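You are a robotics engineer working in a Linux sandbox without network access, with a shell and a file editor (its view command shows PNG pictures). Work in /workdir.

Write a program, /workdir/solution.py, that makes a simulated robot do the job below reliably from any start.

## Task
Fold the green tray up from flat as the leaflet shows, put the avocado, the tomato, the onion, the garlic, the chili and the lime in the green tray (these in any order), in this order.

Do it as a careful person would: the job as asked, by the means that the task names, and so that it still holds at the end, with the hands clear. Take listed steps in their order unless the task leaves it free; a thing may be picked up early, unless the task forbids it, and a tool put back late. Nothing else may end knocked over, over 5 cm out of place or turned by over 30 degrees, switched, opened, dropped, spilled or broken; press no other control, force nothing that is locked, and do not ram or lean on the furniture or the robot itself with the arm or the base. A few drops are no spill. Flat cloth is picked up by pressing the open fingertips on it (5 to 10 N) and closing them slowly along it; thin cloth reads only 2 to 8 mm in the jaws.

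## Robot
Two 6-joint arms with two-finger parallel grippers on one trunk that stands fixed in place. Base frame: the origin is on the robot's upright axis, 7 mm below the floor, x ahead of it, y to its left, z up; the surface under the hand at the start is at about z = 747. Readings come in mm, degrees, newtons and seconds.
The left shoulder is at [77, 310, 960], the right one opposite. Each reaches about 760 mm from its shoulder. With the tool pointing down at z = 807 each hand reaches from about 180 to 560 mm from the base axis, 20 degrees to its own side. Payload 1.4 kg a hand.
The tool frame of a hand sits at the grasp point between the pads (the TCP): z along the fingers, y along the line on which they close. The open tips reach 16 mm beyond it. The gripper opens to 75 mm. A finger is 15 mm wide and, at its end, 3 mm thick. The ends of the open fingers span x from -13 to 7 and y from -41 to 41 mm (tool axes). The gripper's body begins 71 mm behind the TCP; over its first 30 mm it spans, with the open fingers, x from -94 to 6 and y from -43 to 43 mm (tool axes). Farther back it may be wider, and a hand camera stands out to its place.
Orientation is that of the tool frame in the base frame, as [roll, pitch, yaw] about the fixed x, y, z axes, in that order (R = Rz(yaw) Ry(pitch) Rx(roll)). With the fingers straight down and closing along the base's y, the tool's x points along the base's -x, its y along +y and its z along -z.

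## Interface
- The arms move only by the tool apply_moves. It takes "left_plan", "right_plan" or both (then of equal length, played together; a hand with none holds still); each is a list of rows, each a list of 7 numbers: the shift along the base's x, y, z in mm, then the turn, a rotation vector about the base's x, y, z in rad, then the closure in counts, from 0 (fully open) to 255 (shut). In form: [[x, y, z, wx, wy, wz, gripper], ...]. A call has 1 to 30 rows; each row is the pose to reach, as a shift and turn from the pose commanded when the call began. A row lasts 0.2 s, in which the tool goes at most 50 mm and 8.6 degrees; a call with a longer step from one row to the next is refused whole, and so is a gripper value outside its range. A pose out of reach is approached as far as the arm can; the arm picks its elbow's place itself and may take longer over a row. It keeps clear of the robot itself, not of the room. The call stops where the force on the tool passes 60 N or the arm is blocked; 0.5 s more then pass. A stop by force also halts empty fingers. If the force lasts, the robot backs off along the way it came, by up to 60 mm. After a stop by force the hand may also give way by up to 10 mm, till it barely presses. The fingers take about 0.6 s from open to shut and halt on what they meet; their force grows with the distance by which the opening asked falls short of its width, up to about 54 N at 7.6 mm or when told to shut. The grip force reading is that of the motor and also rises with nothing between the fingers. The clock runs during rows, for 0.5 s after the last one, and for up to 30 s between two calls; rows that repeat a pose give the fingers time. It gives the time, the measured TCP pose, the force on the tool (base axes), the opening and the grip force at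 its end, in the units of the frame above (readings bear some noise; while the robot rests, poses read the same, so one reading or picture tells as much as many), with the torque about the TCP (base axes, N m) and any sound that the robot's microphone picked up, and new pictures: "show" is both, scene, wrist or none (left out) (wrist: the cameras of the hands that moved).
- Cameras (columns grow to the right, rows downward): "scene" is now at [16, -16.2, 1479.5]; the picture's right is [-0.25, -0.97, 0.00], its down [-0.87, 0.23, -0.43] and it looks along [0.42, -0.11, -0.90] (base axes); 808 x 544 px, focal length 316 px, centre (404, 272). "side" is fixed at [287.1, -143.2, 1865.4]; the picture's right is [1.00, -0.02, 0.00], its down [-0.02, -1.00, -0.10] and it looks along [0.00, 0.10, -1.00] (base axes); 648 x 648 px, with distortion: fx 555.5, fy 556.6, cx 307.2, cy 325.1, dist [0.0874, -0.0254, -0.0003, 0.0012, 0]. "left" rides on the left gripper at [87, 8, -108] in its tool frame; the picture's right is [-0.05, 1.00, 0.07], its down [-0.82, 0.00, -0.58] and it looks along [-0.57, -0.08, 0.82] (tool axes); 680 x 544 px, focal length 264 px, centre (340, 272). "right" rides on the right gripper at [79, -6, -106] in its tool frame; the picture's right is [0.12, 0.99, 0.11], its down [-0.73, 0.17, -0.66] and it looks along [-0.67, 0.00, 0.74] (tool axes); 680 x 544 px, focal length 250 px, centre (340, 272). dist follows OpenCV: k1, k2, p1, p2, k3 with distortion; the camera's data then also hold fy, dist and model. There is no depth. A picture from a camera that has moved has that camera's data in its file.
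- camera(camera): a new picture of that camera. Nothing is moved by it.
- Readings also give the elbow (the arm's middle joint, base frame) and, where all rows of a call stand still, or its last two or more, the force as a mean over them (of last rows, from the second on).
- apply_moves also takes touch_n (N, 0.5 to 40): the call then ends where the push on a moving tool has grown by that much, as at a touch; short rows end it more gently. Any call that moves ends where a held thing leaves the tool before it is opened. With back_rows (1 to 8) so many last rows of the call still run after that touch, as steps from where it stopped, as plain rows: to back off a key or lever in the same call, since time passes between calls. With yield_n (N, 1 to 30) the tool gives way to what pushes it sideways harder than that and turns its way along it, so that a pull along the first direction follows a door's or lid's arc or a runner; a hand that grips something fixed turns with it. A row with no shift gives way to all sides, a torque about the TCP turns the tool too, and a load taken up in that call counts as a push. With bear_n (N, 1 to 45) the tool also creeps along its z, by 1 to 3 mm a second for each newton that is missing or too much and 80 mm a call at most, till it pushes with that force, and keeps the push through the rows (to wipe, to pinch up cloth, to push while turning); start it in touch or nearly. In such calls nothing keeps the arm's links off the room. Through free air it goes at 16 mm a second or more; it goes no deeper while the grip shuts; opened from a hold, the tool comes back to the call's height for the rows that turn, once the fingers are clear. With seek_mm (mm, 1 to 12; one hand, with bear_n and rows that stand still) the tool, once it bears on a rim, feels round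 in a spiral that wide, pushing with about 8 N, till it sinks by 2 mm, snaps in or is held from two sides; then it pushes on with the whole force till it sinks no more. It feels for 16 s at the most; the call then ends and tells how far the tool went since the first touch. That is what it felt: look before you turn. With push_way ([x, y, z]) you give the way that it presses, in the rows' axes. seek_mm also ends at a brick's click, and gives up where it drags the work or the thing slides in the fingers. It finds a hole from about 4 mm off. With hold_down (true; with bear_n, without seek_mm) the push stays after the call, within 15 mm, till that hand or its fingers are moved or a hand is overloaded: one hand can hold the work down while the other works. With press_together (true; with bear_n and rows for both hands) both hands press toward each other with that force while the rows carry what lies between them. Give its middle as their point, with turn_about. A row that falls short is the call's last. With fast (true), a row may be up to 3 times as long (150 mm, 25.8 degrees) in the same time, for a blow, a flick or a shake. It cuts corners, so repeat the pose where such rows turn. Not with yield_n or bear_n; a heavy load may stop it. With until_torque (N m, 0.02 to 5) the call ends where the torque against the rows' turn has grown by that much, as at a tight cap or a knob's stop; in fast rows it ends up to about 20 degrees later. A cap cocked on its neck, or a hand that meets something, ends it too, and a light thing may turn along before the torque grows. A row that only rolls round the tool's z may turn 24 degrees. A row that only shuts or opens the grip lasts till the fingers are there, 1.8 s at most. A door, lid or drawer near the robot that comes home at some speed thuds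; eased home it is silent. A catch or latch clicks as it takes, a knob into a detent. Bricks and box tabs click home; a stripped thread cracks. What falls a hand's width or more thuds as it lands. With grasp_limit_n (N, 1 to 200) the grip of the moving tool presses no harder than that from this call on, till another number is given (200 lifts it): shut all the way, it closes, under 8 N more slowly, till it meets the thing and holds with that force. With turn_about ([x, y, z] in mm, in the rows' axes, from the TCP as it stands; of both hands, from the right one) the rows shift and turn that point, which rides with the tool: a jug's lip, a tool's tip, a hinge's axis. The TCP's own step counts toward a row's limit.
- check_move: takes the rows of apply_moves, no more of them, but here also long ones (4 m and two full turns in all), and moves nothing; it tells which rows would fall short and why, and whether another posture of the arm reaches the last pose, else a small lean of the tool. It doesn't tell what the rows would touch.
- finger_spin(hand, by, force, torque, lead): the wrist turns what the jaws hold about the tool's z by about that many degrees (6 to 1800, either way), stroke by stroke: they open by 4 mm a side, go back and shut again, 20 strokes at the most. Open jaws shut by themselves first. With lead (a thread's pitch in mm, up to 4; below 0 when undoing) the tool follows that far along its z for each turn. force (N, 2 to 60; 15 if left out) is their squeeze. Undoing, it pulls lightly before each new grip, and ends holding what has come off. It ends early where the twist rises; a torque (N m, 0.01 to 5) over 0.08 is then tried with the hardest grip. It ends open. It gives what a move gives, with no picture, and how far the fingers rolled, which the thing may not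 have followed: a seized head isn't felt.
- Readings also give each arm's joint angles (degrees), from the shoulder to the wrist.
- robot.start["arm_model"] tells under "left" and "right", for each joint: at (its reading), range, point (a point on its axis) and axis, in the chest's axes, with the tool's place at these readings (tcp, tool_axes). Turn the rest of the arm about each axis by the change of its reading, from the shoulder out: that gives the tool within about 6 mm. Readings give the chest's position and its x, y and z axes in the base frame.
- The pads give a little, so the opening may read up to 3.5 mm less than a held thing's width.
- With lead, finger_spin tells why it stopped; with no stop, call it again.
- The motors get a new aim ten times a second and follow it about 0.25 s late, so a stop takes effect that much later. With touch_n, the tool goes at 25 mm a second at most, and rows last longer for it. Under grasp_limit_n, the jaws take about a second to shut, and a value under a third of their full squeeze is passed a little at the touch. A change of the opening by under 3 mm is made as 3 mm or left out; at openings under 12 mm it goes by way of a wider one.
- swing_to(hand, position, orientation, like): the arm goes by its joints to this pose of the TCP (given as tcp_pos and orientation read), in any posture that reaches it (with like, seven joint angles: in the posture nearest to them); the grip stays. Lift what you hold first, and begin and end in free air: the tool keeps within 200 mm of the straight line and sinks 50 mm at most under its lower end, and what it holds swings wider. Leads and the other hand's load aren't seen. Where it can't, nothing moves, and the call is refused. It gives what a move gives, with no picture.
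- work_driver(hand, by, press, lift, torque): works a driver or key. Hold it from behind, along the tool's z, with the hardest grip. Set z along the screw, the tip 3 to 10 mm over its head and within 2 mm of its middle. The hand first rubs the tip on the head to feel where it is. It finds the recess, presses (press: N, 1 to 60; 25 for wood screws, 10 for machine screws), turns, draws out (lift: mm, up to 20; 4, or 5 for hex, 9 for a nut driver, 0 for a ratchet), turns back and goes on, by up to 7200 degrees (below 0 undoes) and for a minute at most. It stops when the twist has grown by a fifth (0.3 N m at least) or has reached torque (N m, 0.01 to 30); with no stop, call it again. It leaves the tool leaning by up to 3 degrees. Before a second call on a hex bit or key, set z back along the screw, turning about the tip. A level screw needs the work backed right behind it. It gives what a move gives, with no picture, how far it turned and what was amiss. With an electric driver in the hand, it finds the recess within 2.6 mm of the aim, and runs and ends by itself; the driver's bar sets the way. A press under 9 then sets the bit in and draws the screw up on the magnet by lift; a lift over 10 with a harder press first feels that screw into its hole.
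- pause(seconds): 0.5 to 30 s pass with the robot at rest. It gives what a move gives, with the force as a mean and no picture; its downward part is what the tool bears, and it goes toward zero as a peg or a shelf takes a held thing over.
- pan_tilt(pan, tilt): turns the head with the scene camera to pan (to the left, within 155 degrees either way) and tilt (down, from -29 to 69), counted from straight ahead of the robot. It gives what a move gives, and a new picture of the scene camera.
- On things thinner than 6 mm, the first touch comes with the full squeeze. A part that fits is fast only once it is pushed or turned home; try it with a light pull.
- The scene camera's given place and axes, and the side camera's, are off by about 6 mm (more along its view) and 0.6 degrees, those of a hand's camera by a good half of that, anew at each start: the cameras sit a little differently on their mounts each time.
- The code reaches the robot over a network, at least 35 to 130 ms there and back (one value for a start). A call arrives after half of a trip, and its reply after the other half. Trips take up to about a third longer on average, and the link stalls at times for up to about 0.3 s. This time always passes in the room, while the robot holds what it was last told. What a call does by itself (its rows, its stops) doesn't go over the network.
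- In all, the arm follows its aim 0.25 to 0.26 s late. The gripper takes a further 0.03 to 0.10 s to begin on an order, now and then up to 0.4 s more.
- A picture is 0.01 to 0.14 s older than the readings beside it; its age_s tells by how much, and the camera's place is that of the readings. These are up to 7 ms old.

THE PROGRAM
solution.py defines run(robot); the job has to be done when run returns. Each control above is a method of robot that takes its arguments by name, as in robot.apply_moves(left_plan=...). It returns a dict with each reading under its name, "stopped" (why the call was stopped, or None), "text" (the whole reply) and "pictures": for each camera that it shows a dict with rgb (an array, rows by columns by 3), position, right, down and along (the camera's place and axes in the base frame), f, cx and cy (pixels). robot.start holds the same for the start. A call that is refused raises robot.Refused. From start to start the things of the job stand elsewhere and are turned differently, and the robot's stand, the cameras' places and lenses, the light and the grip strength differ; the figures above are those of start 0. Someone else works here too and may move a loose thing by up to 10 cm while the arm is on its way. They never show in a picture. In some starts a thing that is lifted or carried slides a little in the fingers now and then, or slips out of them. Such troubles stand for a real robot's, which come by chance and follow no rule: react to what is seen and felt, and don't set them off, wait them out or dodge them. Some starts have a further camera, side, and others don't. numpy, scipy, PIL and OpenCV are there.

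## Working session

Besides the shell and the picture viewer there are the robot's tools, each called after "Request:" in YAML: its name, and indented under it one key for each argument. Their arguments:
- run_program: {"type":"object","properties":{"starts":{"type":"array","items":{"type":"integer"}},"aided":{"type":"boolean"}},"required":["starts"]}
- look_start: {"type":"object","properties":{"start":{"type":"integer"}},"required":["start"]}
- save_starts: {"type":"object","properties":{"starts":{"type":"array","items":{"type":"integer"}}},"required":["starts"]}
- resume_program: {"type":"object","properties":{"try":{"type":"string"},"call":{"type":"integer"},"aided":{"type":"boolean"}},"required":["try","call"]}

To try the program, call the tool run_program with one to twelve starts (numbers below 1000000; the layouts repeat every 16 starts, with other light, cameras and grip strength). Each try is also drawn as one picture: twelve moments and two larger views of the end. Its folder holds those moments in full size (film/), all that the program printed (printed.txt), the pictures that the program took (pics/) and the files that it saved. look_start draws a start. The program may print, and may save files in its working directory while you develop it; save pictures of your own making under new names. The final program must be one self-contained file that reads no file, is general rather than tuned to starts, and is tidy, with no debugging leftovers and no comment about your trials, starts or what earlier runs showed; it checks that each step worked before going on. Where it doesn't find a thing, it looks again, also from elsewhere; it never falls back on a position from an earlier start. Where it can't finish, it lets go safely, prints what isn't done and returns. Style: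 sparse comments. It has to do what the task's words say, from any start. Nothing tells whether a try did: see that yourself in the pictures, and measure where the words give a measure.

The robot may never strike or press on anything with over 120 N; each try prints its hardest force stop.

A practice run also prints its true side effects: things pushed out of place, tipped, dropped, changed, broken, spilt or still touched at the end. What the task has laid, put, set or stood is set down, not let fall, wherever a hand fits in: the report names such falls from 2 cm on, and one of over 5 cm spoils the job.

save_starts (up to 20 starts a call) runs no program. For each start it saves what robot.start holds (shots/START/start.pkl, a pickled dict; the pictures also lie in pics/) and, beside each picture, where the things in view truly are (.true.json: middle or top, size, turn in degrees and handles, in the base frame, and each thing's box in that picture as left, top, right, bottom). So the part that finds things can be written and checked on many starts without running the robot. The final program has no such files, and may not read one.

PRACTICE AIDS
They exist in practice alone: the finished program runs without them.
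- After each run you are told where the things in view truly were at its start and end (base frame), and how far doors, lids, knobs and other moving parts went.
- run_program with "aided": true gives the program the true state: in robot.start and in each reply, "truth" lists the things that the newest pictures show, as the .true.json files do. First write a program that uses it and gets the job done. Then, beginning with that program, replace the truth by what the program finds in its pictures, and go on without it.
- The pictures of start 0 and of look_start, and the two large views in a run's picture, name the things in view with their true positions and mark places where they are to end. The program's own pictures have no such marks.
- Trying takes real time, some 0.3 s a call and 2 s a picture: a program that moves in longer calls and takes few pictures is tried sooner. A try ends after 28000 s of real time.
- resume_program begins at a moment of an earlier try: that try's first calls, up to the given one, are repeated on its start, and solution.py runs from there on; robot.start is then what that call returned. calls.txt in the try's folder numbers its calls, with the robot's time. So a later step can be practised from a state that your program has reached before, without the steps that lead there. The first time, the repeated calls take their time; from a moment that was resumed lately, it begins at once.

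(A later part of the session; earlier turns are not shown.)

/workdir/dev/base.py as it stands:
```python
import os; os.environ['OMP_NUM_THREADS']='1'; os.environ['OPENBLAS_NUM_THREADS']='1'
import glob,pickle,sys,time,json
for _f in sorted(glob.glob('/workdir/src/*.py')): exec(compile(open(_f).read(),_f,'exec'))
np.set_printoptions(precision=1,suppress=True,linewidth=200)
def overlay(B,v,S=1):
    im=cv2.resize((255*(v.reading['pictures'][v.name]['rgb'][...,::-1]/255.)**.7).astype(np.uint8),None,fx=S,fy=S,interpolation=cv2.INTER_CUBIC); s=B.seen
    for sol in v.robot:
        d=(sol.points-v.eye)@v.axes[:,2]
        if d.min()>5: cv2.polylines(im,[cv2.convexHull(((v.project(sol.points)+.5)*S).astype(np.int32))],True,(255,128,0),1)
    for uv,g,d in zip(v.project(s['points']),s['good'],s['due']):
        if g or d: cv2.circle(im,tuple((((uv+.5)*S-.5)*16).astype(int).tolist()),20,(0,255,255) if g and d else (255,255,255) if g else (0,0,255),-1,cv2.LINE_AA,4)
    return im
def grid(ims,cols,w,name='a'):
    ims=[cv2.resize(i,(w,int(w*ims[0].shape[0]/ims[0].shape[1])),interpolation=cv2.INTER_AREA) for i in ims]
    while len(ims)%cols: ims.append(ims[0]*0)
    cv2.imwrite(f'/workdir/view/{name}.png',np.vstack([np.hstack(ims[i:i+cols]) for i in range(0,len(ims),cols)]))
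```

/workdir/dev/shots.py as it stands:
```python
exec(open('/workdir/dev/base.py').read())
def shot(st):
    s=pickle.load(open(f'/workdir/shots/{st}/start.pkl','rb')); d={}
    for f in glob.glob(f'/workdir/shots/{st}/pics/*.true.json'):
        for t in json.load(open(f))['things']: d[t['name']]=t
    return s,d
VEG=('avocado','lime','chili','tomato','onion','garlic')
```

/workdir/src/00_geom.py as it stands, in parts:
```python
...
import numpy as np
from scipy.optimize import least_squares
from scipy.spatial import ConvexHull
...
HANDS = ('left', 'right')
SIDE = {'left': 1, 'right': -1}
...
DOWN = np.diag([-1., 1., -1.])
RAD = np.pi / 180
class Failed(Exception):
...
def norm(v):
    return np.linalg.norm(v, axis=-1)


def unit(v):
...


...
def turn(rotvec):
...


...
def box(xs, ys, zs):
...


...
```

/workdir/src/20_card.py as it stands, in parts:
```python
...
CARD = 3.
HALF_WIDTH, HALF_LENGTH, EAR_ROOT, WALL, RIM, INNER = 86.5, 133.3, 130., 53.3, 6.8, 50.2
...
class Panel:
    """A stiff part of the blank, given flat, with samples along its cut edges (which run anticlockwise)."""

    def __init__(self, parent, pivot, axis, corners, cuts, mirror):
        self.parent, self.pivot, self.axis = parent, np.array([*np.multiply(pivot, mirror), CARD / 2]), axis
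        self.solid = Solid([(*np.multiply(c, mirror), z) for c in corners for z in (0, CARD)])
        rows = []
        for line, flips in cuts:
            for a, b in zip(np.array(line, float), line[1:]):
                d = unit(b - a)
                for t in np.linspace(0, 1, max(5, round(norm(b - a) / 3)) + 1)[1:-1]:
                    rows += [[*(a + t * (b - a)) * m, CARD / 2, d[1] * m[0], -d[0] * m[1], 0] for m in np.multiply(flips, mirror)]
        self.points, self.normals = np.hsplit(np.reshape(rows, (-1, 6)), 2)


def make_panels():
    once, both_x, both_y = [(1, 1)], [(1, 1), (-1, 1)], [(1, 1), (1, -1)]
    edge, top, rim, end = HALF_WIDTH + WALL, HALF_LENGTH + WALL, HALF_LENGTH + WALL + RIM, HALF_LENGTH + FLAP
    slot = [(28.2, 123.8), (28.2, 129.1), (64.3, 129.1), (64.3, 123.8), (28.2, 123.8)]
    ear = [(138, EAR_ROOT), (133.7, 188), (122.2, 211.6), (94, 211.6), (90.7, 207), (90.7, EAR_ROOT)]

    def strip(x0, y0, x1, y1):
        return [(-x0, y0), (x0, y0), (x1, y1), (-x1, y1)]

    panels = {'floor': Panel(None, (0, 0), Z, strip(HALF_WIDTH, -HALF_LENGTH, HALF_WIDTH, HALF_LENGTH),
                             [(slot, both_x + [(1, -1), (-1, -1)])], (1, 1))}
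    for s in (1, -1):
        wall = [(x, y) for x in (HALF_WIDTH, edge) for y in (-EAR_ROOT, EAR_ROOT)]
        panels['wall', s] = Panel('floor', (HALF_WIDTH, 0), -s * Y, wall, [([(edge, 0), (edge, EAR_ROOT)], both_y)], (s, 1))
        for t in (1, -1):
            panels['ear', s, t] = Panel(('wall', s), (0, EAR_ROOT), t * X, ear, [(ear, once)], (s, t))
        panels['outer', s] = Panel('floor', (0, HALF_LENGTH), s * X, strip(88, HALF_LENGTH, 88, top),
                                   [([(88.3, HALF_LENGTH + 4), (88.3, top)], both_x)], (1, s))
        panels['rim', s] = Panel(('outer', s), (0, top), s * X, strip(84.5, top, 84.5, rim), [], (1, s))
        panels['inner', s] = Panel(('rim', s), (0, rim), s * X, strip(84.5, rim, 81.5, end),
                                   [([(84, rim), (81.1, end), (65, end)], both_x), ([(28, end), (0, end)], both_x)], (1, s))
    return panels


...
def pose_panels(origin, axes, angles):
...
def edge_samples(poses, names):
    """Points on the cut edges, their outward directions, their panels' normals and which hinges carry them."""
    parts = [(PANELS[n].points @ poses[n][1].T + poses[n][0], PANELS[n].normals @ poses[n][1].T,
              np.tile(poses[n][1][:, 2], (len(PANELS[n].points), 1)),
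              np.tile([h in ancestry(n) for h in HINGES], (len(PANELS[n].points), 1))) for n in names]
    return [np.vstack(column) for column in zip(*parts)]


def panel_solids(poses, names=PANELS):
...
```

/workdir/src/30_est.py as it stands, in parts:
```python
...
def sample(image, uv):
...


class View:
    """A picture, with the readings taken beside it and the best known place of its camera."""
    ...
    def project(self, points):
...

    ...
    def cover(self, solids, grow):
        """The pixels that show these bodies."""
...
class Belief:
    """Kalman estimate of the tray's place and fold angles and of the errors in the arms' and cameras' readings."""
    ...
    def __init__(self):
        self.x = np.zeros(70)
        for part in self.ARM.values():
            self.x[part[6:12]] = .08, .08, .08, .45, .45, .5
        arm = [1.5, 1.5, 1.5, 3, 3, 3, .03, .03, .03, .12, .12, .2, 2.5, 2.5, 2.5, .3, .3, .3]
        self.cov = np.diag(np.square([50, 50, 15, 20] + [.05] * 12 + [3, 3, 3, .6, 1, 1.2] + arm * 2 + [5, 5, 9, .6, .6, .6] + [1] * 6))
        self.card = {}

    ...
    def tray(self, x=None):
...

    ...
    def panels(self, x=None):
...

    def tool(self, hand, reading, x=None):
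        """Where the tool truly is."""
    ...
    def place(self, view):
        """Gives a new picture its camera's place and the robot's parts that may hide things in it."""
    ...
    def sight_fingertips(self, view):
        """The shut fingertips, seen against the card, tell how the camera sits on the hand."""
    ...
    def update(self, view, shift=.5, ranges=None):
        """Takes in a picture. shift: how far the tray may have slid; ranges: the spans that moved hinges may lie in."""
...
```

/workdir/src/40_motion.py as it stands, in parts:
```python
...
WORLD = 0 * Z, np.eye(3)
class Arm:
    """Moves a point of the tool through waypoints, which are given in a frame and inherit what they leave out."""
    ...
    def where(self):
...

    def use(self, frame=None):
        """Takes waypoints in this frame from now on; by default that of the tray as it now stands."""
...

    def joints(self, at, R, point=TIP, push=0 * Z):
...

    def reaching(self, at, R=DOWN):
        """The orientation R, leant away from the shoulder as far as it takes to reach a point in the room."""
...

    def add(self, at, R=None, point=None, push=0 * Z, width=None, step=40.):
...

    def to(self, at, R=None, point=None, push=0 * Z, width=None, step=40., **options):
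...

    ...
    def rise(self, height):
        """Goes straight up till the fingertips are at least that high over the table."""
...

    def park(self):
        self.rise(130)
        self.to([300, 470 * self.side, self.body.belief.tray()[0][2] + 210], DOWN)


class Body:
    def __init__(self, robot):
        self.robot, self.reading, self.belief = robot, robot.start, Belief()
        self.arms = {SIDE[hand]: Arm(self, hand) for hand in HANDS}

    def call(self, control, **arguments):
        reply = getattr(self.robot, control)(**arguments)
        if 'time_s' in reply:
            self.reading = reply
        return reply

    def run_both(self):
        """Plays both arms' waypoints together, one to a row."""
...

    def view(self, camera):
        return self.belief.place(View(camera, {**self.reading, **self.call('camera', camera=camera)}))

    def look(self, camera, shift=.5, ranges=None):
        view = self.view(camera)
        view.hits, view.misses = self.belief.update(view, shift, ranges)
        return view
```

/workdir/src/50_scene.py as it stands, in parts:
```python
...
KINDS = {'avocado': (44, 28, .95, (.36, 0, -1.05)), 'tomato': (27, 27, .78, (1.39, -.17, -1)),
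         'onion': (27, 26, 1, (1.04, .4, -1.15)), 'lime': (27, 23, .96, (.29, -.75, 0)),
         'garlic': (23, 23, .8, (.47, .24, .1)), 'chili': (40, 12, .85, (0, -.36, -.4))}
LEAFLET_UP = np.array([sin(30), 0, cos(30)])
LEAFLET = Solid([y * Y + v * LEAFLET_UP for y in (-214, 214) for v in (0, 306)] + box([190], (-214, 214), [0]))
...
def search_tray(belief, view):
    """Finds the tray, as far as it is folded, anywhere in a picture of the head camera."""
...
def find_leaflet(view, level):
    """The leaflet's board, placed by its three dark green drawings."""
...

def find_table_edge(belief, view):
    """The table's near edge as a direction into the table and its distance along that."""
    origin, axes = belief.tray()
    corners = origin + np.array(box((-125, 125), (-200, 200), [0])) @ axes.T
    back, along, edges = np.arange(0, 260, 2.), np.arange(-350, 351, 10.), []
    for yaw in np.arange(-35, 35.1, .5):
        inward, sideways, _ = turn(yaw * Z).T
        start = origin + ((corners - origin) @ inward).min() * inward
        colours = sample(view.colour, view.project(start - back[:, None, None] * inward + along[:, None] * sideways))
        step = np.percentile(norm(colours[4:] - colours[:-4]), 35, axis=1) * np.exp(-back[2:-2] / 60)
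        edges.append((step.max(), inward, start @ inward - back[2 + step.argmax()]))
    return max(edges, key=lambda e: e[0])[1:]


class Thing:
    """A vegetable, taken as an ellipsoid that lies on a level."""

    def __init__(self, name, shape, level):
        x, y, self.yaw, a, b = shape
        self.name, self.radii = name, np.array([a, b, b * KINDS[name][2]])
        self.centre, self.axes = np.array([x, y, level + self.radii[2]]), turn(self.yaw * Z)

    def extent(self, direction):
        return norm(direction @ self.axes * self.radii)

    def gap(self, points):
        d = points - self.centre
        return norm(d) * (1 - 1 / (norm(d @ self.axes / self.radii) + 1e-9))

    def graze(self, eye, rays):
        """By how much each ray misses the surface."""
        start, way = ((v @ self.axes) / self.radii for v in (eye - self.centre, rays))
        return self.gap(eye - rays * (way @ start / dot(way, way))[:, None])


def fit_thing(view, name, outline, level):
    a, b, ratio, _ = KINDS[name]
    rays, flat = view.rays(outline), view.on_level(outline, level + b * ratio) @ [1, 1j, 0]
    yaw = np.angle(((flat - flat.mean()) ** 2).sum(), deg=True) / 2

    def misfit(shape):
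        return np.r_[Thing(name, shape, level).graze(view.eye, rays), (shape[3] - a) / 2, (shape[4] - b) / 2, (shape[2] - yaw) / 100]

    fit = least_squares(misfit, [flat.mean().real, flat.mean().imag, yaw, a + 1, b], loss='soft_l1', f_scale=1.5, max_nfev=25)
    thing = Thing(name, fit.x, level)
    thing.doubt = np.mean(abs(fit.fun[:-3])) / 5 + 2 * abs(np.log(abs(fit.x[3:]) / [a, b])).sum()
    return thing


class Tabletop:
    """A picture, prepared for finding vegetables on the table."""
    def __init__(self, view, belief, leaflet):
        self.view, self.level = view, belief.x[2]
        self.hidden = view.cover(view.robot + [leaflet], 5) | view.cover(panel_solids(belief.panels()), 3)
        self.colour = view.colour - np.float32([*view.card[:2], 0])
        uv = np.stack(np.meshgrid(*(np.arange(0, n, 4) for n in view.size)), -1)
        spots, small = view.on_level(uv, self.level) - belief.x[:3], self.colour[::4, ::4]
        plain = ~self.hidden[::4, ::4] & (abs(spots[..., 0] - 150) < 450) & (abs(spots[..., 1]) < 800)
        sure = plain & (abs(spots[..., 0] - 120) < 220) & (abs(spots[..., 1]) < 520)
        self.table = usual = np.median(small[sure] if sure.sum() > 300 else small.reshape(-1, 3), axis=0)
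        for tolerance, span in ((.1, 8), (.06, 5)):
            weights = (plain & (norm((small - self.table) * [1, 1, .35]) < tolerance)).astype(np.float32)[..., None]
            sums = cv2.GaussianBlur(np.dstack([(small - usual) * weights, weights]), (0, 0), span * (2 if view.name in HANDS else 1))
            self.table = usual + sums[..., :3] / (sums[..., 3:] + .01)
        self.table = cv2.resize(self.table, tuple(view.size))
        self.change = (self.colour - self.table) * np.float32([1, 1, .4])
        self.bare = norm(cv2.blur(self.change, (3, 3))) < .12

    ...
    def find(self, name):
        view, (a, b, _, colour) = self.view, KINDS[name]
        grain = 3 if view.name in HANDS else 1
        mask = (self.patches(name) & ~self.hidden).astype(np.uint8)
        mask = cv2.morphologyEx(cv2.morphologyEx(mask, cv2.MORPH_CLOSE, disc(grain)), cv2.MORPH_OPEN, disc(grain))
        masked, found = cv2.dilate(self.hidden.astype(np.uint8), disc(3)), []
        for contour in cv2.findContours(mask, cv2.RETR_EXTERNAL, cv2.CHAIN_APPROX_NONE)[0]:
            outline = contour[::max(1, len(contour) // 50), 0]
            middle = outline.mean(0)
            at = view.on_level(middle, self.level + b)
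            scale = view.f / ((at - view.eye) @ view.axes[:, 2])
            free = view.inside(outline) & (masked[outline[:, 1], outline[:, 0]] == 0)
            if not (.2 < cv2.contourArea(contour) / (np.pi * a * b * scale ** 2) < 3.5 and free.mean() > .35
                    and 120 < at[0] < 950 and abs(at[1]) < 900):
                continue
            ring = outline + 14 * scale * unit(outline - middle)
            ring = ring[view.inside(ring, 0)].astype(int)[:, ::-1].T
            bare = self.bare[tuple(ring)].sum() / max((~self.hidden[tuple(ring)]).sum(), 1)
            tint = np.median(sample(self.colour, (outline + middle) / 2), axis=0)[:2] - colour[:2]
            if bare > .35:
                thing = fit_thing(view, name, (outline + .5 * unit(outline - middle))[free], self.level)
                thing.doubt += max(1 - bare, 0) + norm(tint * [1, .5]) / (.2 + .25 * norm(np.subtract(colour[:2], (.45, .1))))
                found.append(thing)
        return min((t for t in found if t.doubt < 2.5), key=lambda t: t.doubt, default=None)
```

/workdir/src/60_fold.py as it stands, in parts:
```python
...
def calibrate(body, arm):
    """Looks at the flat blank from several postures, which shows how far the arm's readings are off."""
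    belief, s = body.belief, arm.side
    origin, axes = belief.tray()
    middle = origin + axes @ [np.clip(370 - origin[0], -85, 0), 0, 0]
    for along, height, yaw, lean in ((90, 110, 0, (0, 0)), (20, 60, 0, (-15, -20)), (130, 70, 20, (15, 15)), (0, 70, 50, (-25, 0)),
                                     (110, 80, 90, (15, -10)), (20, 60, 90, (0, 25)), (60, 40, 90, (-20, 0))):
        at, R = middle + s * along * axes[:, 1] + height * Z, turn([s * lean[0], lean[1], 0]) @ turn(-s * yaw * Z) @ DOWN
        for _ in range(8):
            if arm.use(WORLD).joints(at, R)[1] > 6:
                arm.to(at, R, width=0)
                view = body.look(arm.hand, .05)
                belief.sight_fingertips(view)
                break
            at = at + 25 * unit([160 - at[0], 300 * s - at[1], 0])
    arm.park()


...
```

View /workdir/view/a.png

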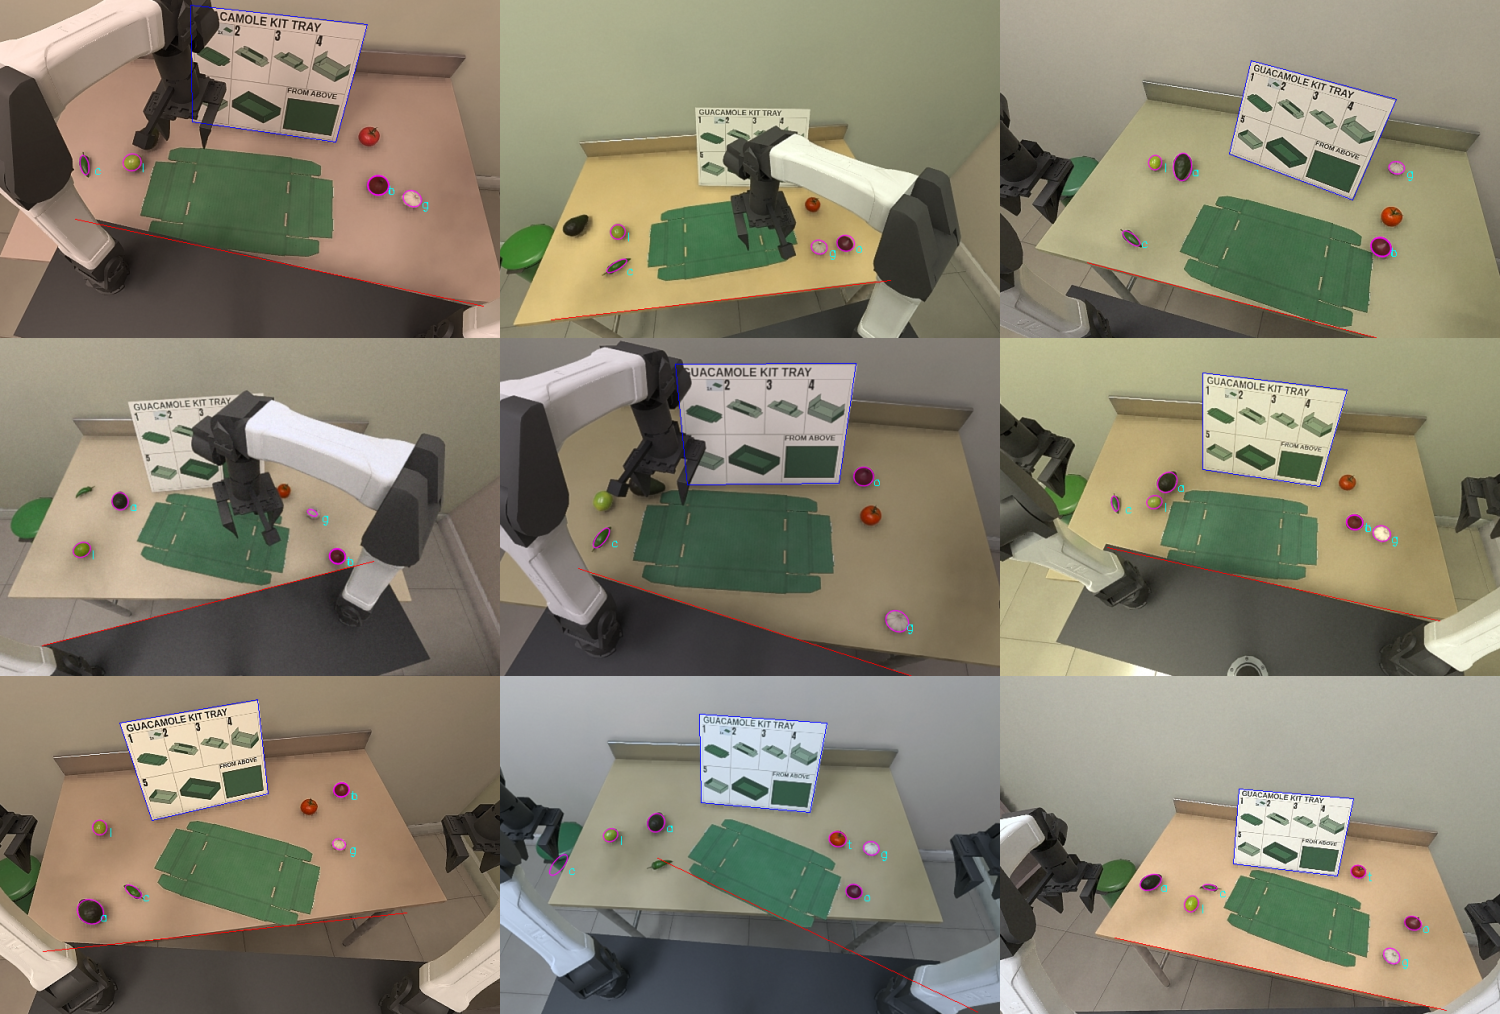

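```bash
cd /workdir && python3 - <<'EOF'
s=open('src/50_scene.py').read()
s=s.replace("box((-125, 125), (-200, 200), [0])","box((-139, 139), (-200, 200), [0])")
s=s.replace("np.percentile(norm(colours[4:] - colours[:-4]), 35, axis=1)","np.percentile(norm(colours[4:] - colours[:-4]), 25, axis=1)")
s=s.replace("'chili': (40, 12, .85, (0, -.36, -.4))","'chili': (32, 12, .85, (0, -.36, -.4))")
s=s.replace("""            tint = np.median(sample(self.colour, (outline + middle) / 2), axis=0)[:2] - colour[:2]
            if bare > .35:
""","""            core = (outline + middle) / 2
            colour = np.median(sample(self.colour, core) - sample(self.table, core) * Z, axis=0)
            unlike = {kind: norm((colour - KINDS[kind][3]) * [1, .7, .4]) for kind in KINDS}
            if bare > .35 and min(unlike, key=unlike.get) == name:
""")
s=s.replace("norm(tint * [1, .5]) / (.2 + .25 * norm(np.subtract(colour[:2], (.45, .1))))","2 * unlike[name]")
s=s.replace("view, (a, b, _, colour) = self.view, KINDS[name]","view, (a, b) = self.view, KINDS[name][:2]")
s=s.replace("loss='soft_l1', f_scale=1.5, max_nfev=25","x_scale='jac', loss='soft_l1', f_scale=1.5, max_nfev=40")
open('src/50_scene.py','w').write(s)
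s=open('src/20_card.py').read()
s=s.replace("[([(edge, 0), (edge, EAR_ROOT)], both_y)], (s, 1))","\n                                  [([(edge, 0), (edge, EAR_ROOT)], both_y), ([(85, EAR_ROOT), (85, 0)], both_y)], (s, 1))").replace("wall, \n","wall,\n")
s=s.replace("[([(88.3, HALF_LENGTH + 4), (88.3, top)], both_x)]","[([(88.3, HALF_LENGTH + 4), (88.3, top)], both_x), ([(0, 132), (80, 132)], both_x)]")
s=s.replace("strip(84.5, top, 84.5, rim), [], (1, s))","strip(84.5, top, 84.5, rim),\n                                 [([(0, top - 1.5), (80, top - 1.5)], both_x)], (1, s))")
s=s.replace("samples along its cut edges","samples along its edges").replace("Points on the cut edges","Points on the edges")
open('src/20_card.py','w').write(s)
s=open('src/40_motion.py').read()
s=s.replace("""        self.arms = {SIDE[hand]: Arm(self, hand) for hand in HANDS}
""","""        self.arms = {SIDE[hand]: Arm(self, hand) for hand in HANDS}
        self.clicks, self.leaflet, self.table_edge, self.things = 0, None, None, {}
""")
s=s.replace("""            self.reading = reply
        return reply
""","""            self.reading = reply
        self.clicks += sum(line.count('click') for line in reply['text'].splitlines() if line.startswith('heard'))
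        return reply
""")
s=s.replace("""        self.rise(130)
        self.to([300, 470 * self.side, self.body.belief.tray()[0][2] + 210], DOWN)
""","""        self.rise(130)
        rest = np.array([300, 470 * self.side, self.body.belief.tray()[0][2] + 210])
        if norm(self.where() - rest) > 15:
            self.to(rest, DOWN)
""")
s=s.replace("""    def view(self, camera):""","""    def park(self):
        for arm in sorted(self.arms.values(), key=lambda a: -a.tool()[0][2]):
            arm.park()

    def view(self, camera):""")
s=s.replace("""        view.hits, view.misses = self.belief.update(view, shift, ranges)
""","""        view.hits, view.misses = self.belief.update(view, shift, ranges)
        view.fits = view.hits > max(60, view.misses)
""")
open('src/40_motion.py','w').write(s)
s=open('src/30_est.py').read()
s=s.replace("""        self.x = np.zeros(70)
""","""        self.x = np.zeros(70)
        self.x[:3] = 400, 0, 742
""")
open('src/30_est.py','w').write(s)
EOF
cat >> src/50_scene.py <<'EOF'
def head_views(body):
    """Turns the head to ever other views of the table, with the arms out of the way."""
    body.park()
    for pan, tilt, reach in ((0, 62, None), (25, 55, (230, 620)), (-25, 55, (420, 650))):
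        for arm in body.arms.values() if reach else ():
            arm.use(WORLD).to([reach[0], reach[1] * arm.side, body.belief.x[2] + 230], DOWN)
        body.call('pan_tilt', pan=pan, tilt=tilt)
        yield body.view('scene')


def find_tray(body):
    for view in head_views(body):
        if search_tray(body.belief, view) and body.belief.update(view)[0] > 100:
            return
    raise Failed('the tray was not found')


def survey(body, names):
    """Finds the leaflet, the table's edge and the named vegetables."""
    belief, body.things = body.belief, {}
    for view in head_views(body):
        belief.update(view, 3)
        body.leaflet = find_leaflet(view, belief.x[2]) or body.leaflet
        body.table_edge = body.table_edge or find_table_edge(belief, view)
        top = Tabletop(view, belief, body.leaflet)
        body.things.update({n: thing for n in names if n not in body.things and (thing := top.find(n))})
        if len(body.things) == len(names) and body.leaflet:
            return


EOF
sed -i 's/view.cover(view.robot + \[leaflet\], 5)/view.cover(view.robot + [leaflet] * bool(leaflet), 5)/' src/50_scene.py
cat > src/55_slide.py <<'EOF'
# ---------------------------------------------------------------- laying the blank ready

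def calibrate(body, arm):
    """Looks at the flat blank from several postures, which shows how far the arm's readings are off."""
    belief, s = body.belief, arm.side
    for along, height, yaw, lean in ((90, 110, 0, (0, 0)), (20, 70, 0, (-15, -20)), (130, 70, 20, (15, 15)), (0, 70, 50, (-25, 0)),
                                     (110, 80, 90, (15, -10)), (20, 60, 90, (0, 25)), (60, 40, 90, (-20, 0))):
        origin, axes = belief.tray()
        at = origin + axes @ [np.clip(370 - origin[0], -85, 0), s * along, height]
        R = turn([s * lean[0], lean[1], 0]) @ turn(-s * yaw * Z) @ DOWN
        for _ in range(8):
            if arm.use(WORLD).joints(at, R)[1] > 6:
                arm.to(at, R, width=0)
                belief.sight_fingertips(body.look(arm.hand, .05))
                break
            at = at + 25 * unit([160 - at[0], 300 * s - at[1], 0]) + 4 * Z
    arm.park()


def plan_slide(body):
    """A way (rows of x, y, yaw) past the other things to where both arms can fold the blank, and what hinders there."""
    pitch, half = np.array([8, 10, 2.5]), np.array([20, 20, 24])
    poses = body.belief.x[[0, 1, 3]] + (np.stack(np.indices(2 * half + 1), -1) - half) * pitch
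    middle, spin = poses @ [1, 1j, 0], np.exp(1j * poses[..., 2] * RAD)

    def placed(x, y):
        at = middle + spin * (x + 1j * y)
        return np.stack([at.real, at.imag, np.full(at.shape, body.belief.x[2])], -1)

    def overlap(point, radius, areas):
        at = (point @ [1, 1j, 0] - middle) / spin
        beyond = [np.stack([abs(at.real) - x, abs(at.imag) - y], -1) for x, y in areas]
        return np.maximum(radius - np.min([norm(np.maximum(b, 0)) + np.minimum(b.max(-1), 0) for b in beyond], axis=0), 0)

    blank, work = ((140, 212), (88, 246)), ((144, 216), (92, 250), (30, 276), (168, 110))
    toll, crowding = np.zeros(middle.shape), {}
    for name, thing in body.things.items():
        ends = [thing.centre + s * (thing.radii[0] - thing.radii[1]) * thing.axes[:, 0] for s in (1, -1)]
        toll += np.max([overlap(end, thing.radii[1] + 8, blank) for end in ends], axis=0) ** 2 / 20
        crowding[name] = np.max([overlap(end, thing.radii[1] + 12, work) for end in ends], axis=0)
    if body.leaflet:
        foot = np.linspace(*body.leaflet.points[[0, 2]], 18)
        toll += np.max([overlap(point, 25, blank) for point in foot], axis=0) ** 2 / 4
    inward, edge = body.table_edge
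    overhang = np.max([edge - placed(-HALF_WIDTH, y) @ inward for y in (-100, 100)], axis=0)
    stretch = np.array([[norm((placed(x, s * y) - [60, 300 * s, 0])[..., :2]) - 490 for x, y in ((140, 90), (120, 193), (45, 115))]
                        for s in (1, -1)])
    faults = [overhang + 10, stretch[:, 0].min(0), *stretch[:, 1:].max(1), 2 * (388 - poses[..., 0]),
              1.5 * (abs(poses[..., 2]) - 3), *crowding.values()]
    steps = norm(np.stack(np.indices((3, 3, 3)), -1) - 1) * 4
    cost = np.full(toll.shape, 1e9)
    cost[tuple(half)] = 0
    for _ in range(40):
        cost = np.minimum(cost, grey_erosion(cost, structure=-steps, mode='nearest') + toll)
    total = cost + toll + sum(np.maximum(fault, 0) ** 2 for fault in faults)
    cells = [np.add(np.unravel_index(total[1:-1, 1:-1, 1:-1].argmin(), 2 * half - 1), 1)]
    cost = np.pad(cost, 1, constant_values=np.inf)
    while (cells[-1] != half).any():
        around = cost[tuple(slice(i, i + 3) for i in cells[-1])] + np.where(steps, steps, np.inf)
        cells.append(cells[-1] + np.unravel_index(around.argmin(), around.shape) - 1)
    return np.array([poses[tuple(cell)] for cell in cells[::-1]]), [n for n in crowding if crowding[n][tuple(cells[0])] > 14]


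def slide_blank(body, way, press=5):
    """Slides the blank with a fingertip on each end. The wrists lag under the drag and catch up as the press eases."""
    belief, tracks = body.belief, {}
    way = uniform_filter1d(np.pad(np.repeat(way, 3, axis=0), ((4, 4), (0, 0)), 'edge'), 9, axis=0)
    for s, arm in body.arms.items():
        choices = [np.array([[x, y, belief.x[2]] + turn(yaw * Z) @ spot for x, y, yaw in way])
                   for spot in box((-50, 0, 50), (160 * s, 218 * s), [CARD])]
        track = tracks[s] = min(choices, key=lambda t: max(abs(norm(t[:, :2] - [60, 300 * s]) - 350).max(), 420 - t[:, 0].min()))
        arm.rise(100)
        arm.to(track[0] + 100 * Z, arm.reaching(track[0]), width=0, grasp_limit_n=10)
        arm.add(track[0] + 12 * Z)
        arm.add(track[0], step=5)
        arm.to(track[0], push=-press * Z, step=5)
    for s, arm in body.arms.items():
        for last, at in zip(tracks[s], tracks[s][1:]):
            arm.add(at, arm.reaching(at), push=press * (.5 * (at - last) / max(norm(at - last), 2.5) - Z))
        for share in np.linspace(1, 0, 10):
            arm.add(at, push=-press * share * Z)
        for height in (.5, 1, 1.5, 2, 3, 5, 10, 30, 65, 100):
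            arm.add(at + height * Z)
    body.run_both()
    belief.x[[0, 1, 3]] = way[-1]
    body.look('scene', 20)
    for hand in HANDS:
        body.look(hand, 2)


EOF
sed -i 's/^from scipy.optimize import least_squares/from scipy.ndimage import grey_erosion, uniform_filter1d\nfrom scipy.optimize import least_squares/' src/00_geom.py
cat > dev/tplan.py <<'EOF'
exec(open('/workdir/dev/shots.py').read())
class Fake: pass
def fake(i):
    s,d=shot(i); d={**shot(i%16)[1],**shot(i%16+16)[1],**d}; b=Fake(); b.leaflet=None
    for j in (i%16,i%16+16):
        s,_=shot(j); B=b.belief=Belief(); v=B.place(View('scene',s)); search_tray(B,v); B.update(v); t=d['green tray']; off=B.x[:3]-t['centre']+1.5*Z
        leaf=find_leaflet(v,B.x[2]); e=find_table_edge(B,v)
        if j<16: b.table_edge=e[0],e[1]-off@e[0]
        if leaf: b.leaflet=leaf.placed(-off,np.eye(3))
    B=b.belief=Belief(); B.x[:4]=[*t['centre'][:2],t['centre'][2]-1.5,(t['yaw']+180)%180-90]; b.reading=s
    b.things={n:Thing(n,[*d[n]['centre'][:2],d[n]['yaw'],d[n]['size'][0]/2,d[n]['size'][1]/2],B.x[2]) for n in VEG if n in d}
    return b
def topview(b,poses):
    im=np.full((330,600,3),255,np.uint8); P=lambda p:np.int32(np.array([300-p[...,1]/2.2,390-p[...,0]/2.2]).T)
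    for k,p in enumerate(poses):
        for s in panel_solids(pose_panels(np.array([p[0],p[1],0]),turn(p[2]*Z),[0]*12)): cv2.polylines(im,[cv2.convexHull(P(s.points))],True,(0,140,0) if k else (190,190,190))
    for t in b.things.values(): cv2.ellipse(im,tuple(P(t.centre).tolist()),(int(t.radii[0]/2.2),int(t.radii[1]/2.2)),-90-t.yaw,0,360,(0,0,255),2)
    if b.leaflet: cv2.polylines(im,[cv2.convexHull(P(b.leaflet.points))],True,(255,0,0))
    e=b.table_edge; cv2.polylines(im,[P(np.array([e[0]*e[1]+k*np.cross(Z,e[0]) for k in(-600,600)]))],False,0); cv2.rectangle(im,(0,0),(600,330),0); return im
if __name__=='__main__':
    ims=[]
    for i in range(16):
        b=fake(i); t0=time.time(); way,bad=plan_slide(b); print(i,way[0],way[-1],len(way),bad,'%.1fs'%(time.time()-t0)); ims.append(topview(b,way[[0,-1]]))
    grid(ims,4,380)
EOF
python3 dev/tscene.py "range(32)"; python3 dev/tplan.py
```

```text
7 noleaf ('avocado', None)
10  ('tomato', None)
14  ('tomato', None)
16 noleaf ('tomato', None)
18  ('tomato', None)
25  ('tray', np.True_, array([25.2, -5.3, -6.9]), (np.int64(493), np.int64(35)))
27  ('tray', np.True_, array([25.6, -3.3, -3.3]), (np.int64(467), np.int64(36)))
28 noleaf ('avocado', (array([ 561., -345.,  759.]), np.float64(1.2)))
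1.3s 0:186/0 1:184/0 2:198/6 3:195/-1 4:144/13 5:186/0 6:186/1 7:276/-7 8:185/5 9:187/1 10:248/-1 11:294/-12 12:188/0 13:176/7 14:190/0 15:264/1 16:186/0 17:185/0 18:196/7 19:195/-1 20:148/14 21:189/0 22:186/0 23:280/-6 24:187/6 25:189/0 26:246/0 27:293/-13 28:189/0 29:177/8 30:192/0 31:266/1
avocado 25 [-1.7 -0.1 -5.6 -1.1  1.2] [6.2 6.  9.5 3.8 0.2] [14.7 11.  20.7 11.9  2.1]
lime 26 [ 0.9  3.  -2.6 -0.6  1. ] [3.4 2.5 7.  2.1 0.4] [10.8 10.5 19.6  5.   2. ]
chili 28 [ -0.4   2.  -29.1  -4.7   1.4] [ 3.3  2.6 20.6  1.9  0.4] [  7.6   8.2 134.4   8.3   2.4]
tomato 17 [ 1.3 -1.2 -0.5 -1.5  1.2] [3.5 1.9 4.2 1.3 0.5] [8.2 5.8 7.2 4.  2.3]
onion 25 [-2.3 -0.1 -5.1 -2.9  1.1] [3.  2.2 3.  2.1 0.3] [ 9.9  7.7 12.2  6.5  1.8]
garlic 27 [ 0.8 -1.9 -4.2 -4.1  0.8] [4.5 2.5 6.1 6.2 0.4] [14.4 10.7 16.1 23.6  2. ]
0 [370. -15.   5.] [386. -25.  -5.] 5 [] 0.6s
1 [446.  11.  26.] [390. -79.   1.] 12 [] 0.8s
2 [333. 113.   6.] [389.  83.   1.] 8 [] 0.8s
3 [382. -29.   4.] [390. -39.   9.] 3 [] 0.7s
4 [331. 140.  37.] [387.  100.   -0.5] 16 [] 0.6s
5 [444.  46. -15.] [388. -24.  -5.] 8 [] 0.7s
6 [393.  -8.  22.] [393. -48.  -3.] 11 [] 0.7s
7 [497. -57.  -3.] [393. -47.  -3.] 14 [] 0.5s
8 [345.  58.  12.] [385.  38.   2.] 6 [] 0.6s
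9 [453. -19. -23.] [389.  11.   7.] 13 [] 0.8s
10 [402.  30.  -4.] [394.  70.   1.] 5 [] 0.8s
11 [ 491. -193.  -22.] [ 395. -113.    3.] 13 [] 0.9s
12 [407. -23. -27.] [391.  -33.   -4.5] 10 [] 0.7s
13 [356. -64.  15.] [ 388.  -114.     2.5] 6 [] 1.0s
14 [386. 158.  13.] [386.   78.    5.5] 9 [] 1.0s
15 [415.  62.   1.] [391.  72.   1.] 4 [] 0.8s
```

View /workdir/view/a.png

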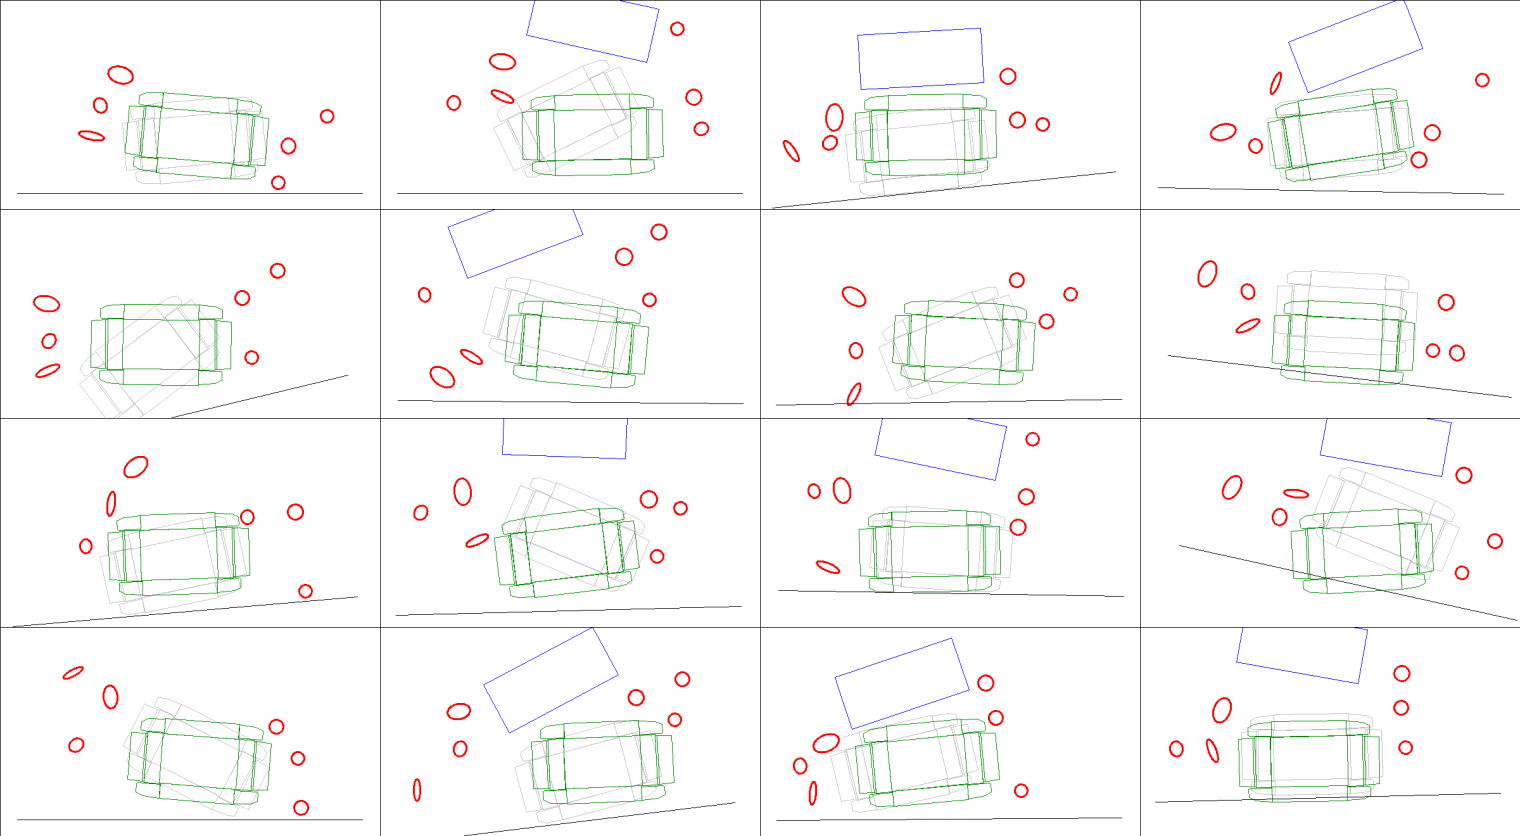

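```bash
cd /workdir && python3 - <<'EOF'
s=open('src/50_scene.py').read()
a=s.index("def find_table_edge"); b=s.index("class Thing")
s=s[:a]+'''def find_table_edge(belief, view):
    """The table's near edge as a direction into the table and a distance along that."""
    origin, card = belief.x[:3], view.cover(panel_solids(belief.panels()), 12).astype(np.float32)
    along, edges = np.arange(-400, 401, 10.), [(.06, X, DECK_HIDES)]
    for yaw in np.arange(-35, 35.1, .5):
        inward, sideways, _ = turn(yaw * Z).T
        points = origin - np.arange(90, 300, 2.)[:, None, None] * inward + along[:, None] * sideways
        uv = view.project(points)
        colours, plain = sample(view.colour, uv), ((sample(card, uv) == 0) & (points[..., 0] > DECK_HIDES))[2:-2]
        steps = np.sort(np.where(plain, norm(colours[4:] - colours[:-4]), 9), axis=1)
        step = steps[np.arange(len(steps)), plain.sum(1) // 4] * (plain.sum(1) > 25)
        edges.append((step.max(), inward, points[2 + step.argmax(), 0] @ inward))
    return max(edges, key=lambda e: e[0])[1:]


'''+s[b:]
s=s.replace("LEAFLET_UP =","DECK_HIDES = 210.  # up to this x the robot's own deck hides the table from the head\nLEAFLET_UP =")
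open('src/50_scene.py','w').write(s)
EOF
cat > /tmp/t.py <<'EOF'
exec(open('/workdir/dev/shots.py').read())
ft=fit_thing
def fit_thing(v,n,o,l):
    t=ft(v,n,o,l); print(n,len(o),t.centre,t.radii,round(t.doubt,2)); return t
for i,n in ((10,'tomato'),(14,'tomato'),(18,'tomato'),(7,'avocado'),(21,'avocado')):
    s,d=shot(i); B=Belief(); v=B.place(View('scene',s)); search_tray(B,v); B.update(v); T=Tabletop(v,B,find_leaflet(v,B.x[2])); print(i,d[n]['centre'],d[n]['size'],d[n]['yaw']); T.find(n)
O=[]
for i in range(32):
    s,d=shot(i); B=Belief(); v=B.place(View('scene',s)); search_tray(B,v); B.update(v); t=d['green tray']; O.append([*(B.x[:3]-t['centre']+1.5*Z),B.x[3]-((t['yaw']+180)%180-90)])
print(np.mean(O,0),np.std(O,0))
EOF
python3 /tmp/t.py; python3 dev/tscene.py "range(32)" | grep "s 0:"
```

```text
10 [584.0, -265.0, 771.0] [54.0, 55.0, 44.0] -143.0
14 [542.0, -159.0, 759.0] [52.0, 52.0, 41.0] -47.0
tomato 43 [ 559.6 -151.7  754.9] [ 8.8 19.6 15.3] 3.33
18 [592.0, -202.0, 750.0] [56.0, 56.0, 40.0] -70.0
tomato 53 [ 591.7 -200.3  753. ] [14.  25.9 20.2] 2.44
7 [633.0, 425.0, 768.0] [93.0, 59.0, 56.0] -23.0
avocado 78 [503.4 549.8 751.7] [22.  25.8 24.5] 2.57
avocado 77 [639.7 432.6 762.2] [23.2 36.8 35. ] 2.26
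21 [274.0, 443.0, 765.0] [93.0, 59.0, 56.0] 54.0
avocado 90 [282.9 434.9 758.9] [39.2 28.7 27.3] 0.57
[ 9.4  0.8 -2.1 -0. ] [7.9 5.5 5.1 0.5]
1.0s 0:201/0 1:256/4 2:201/0 3:204/0 4:223/0 5:251/10 6:193/14 7:277/-7 8:197/0 9:287/2 10:252/0 11:295/-13 12:184/-14 13:162/9 14:206/3 15:264/1 16:199/0 17:256/3 18:200/0 19:196/-1 20:204/0 21:249/11 22:190/14 23:280/-6 24:208/0 25:288/1 26:250/1 27:293/-13 28:191/-14 29:192/0 30:207/0 31:266/1
```

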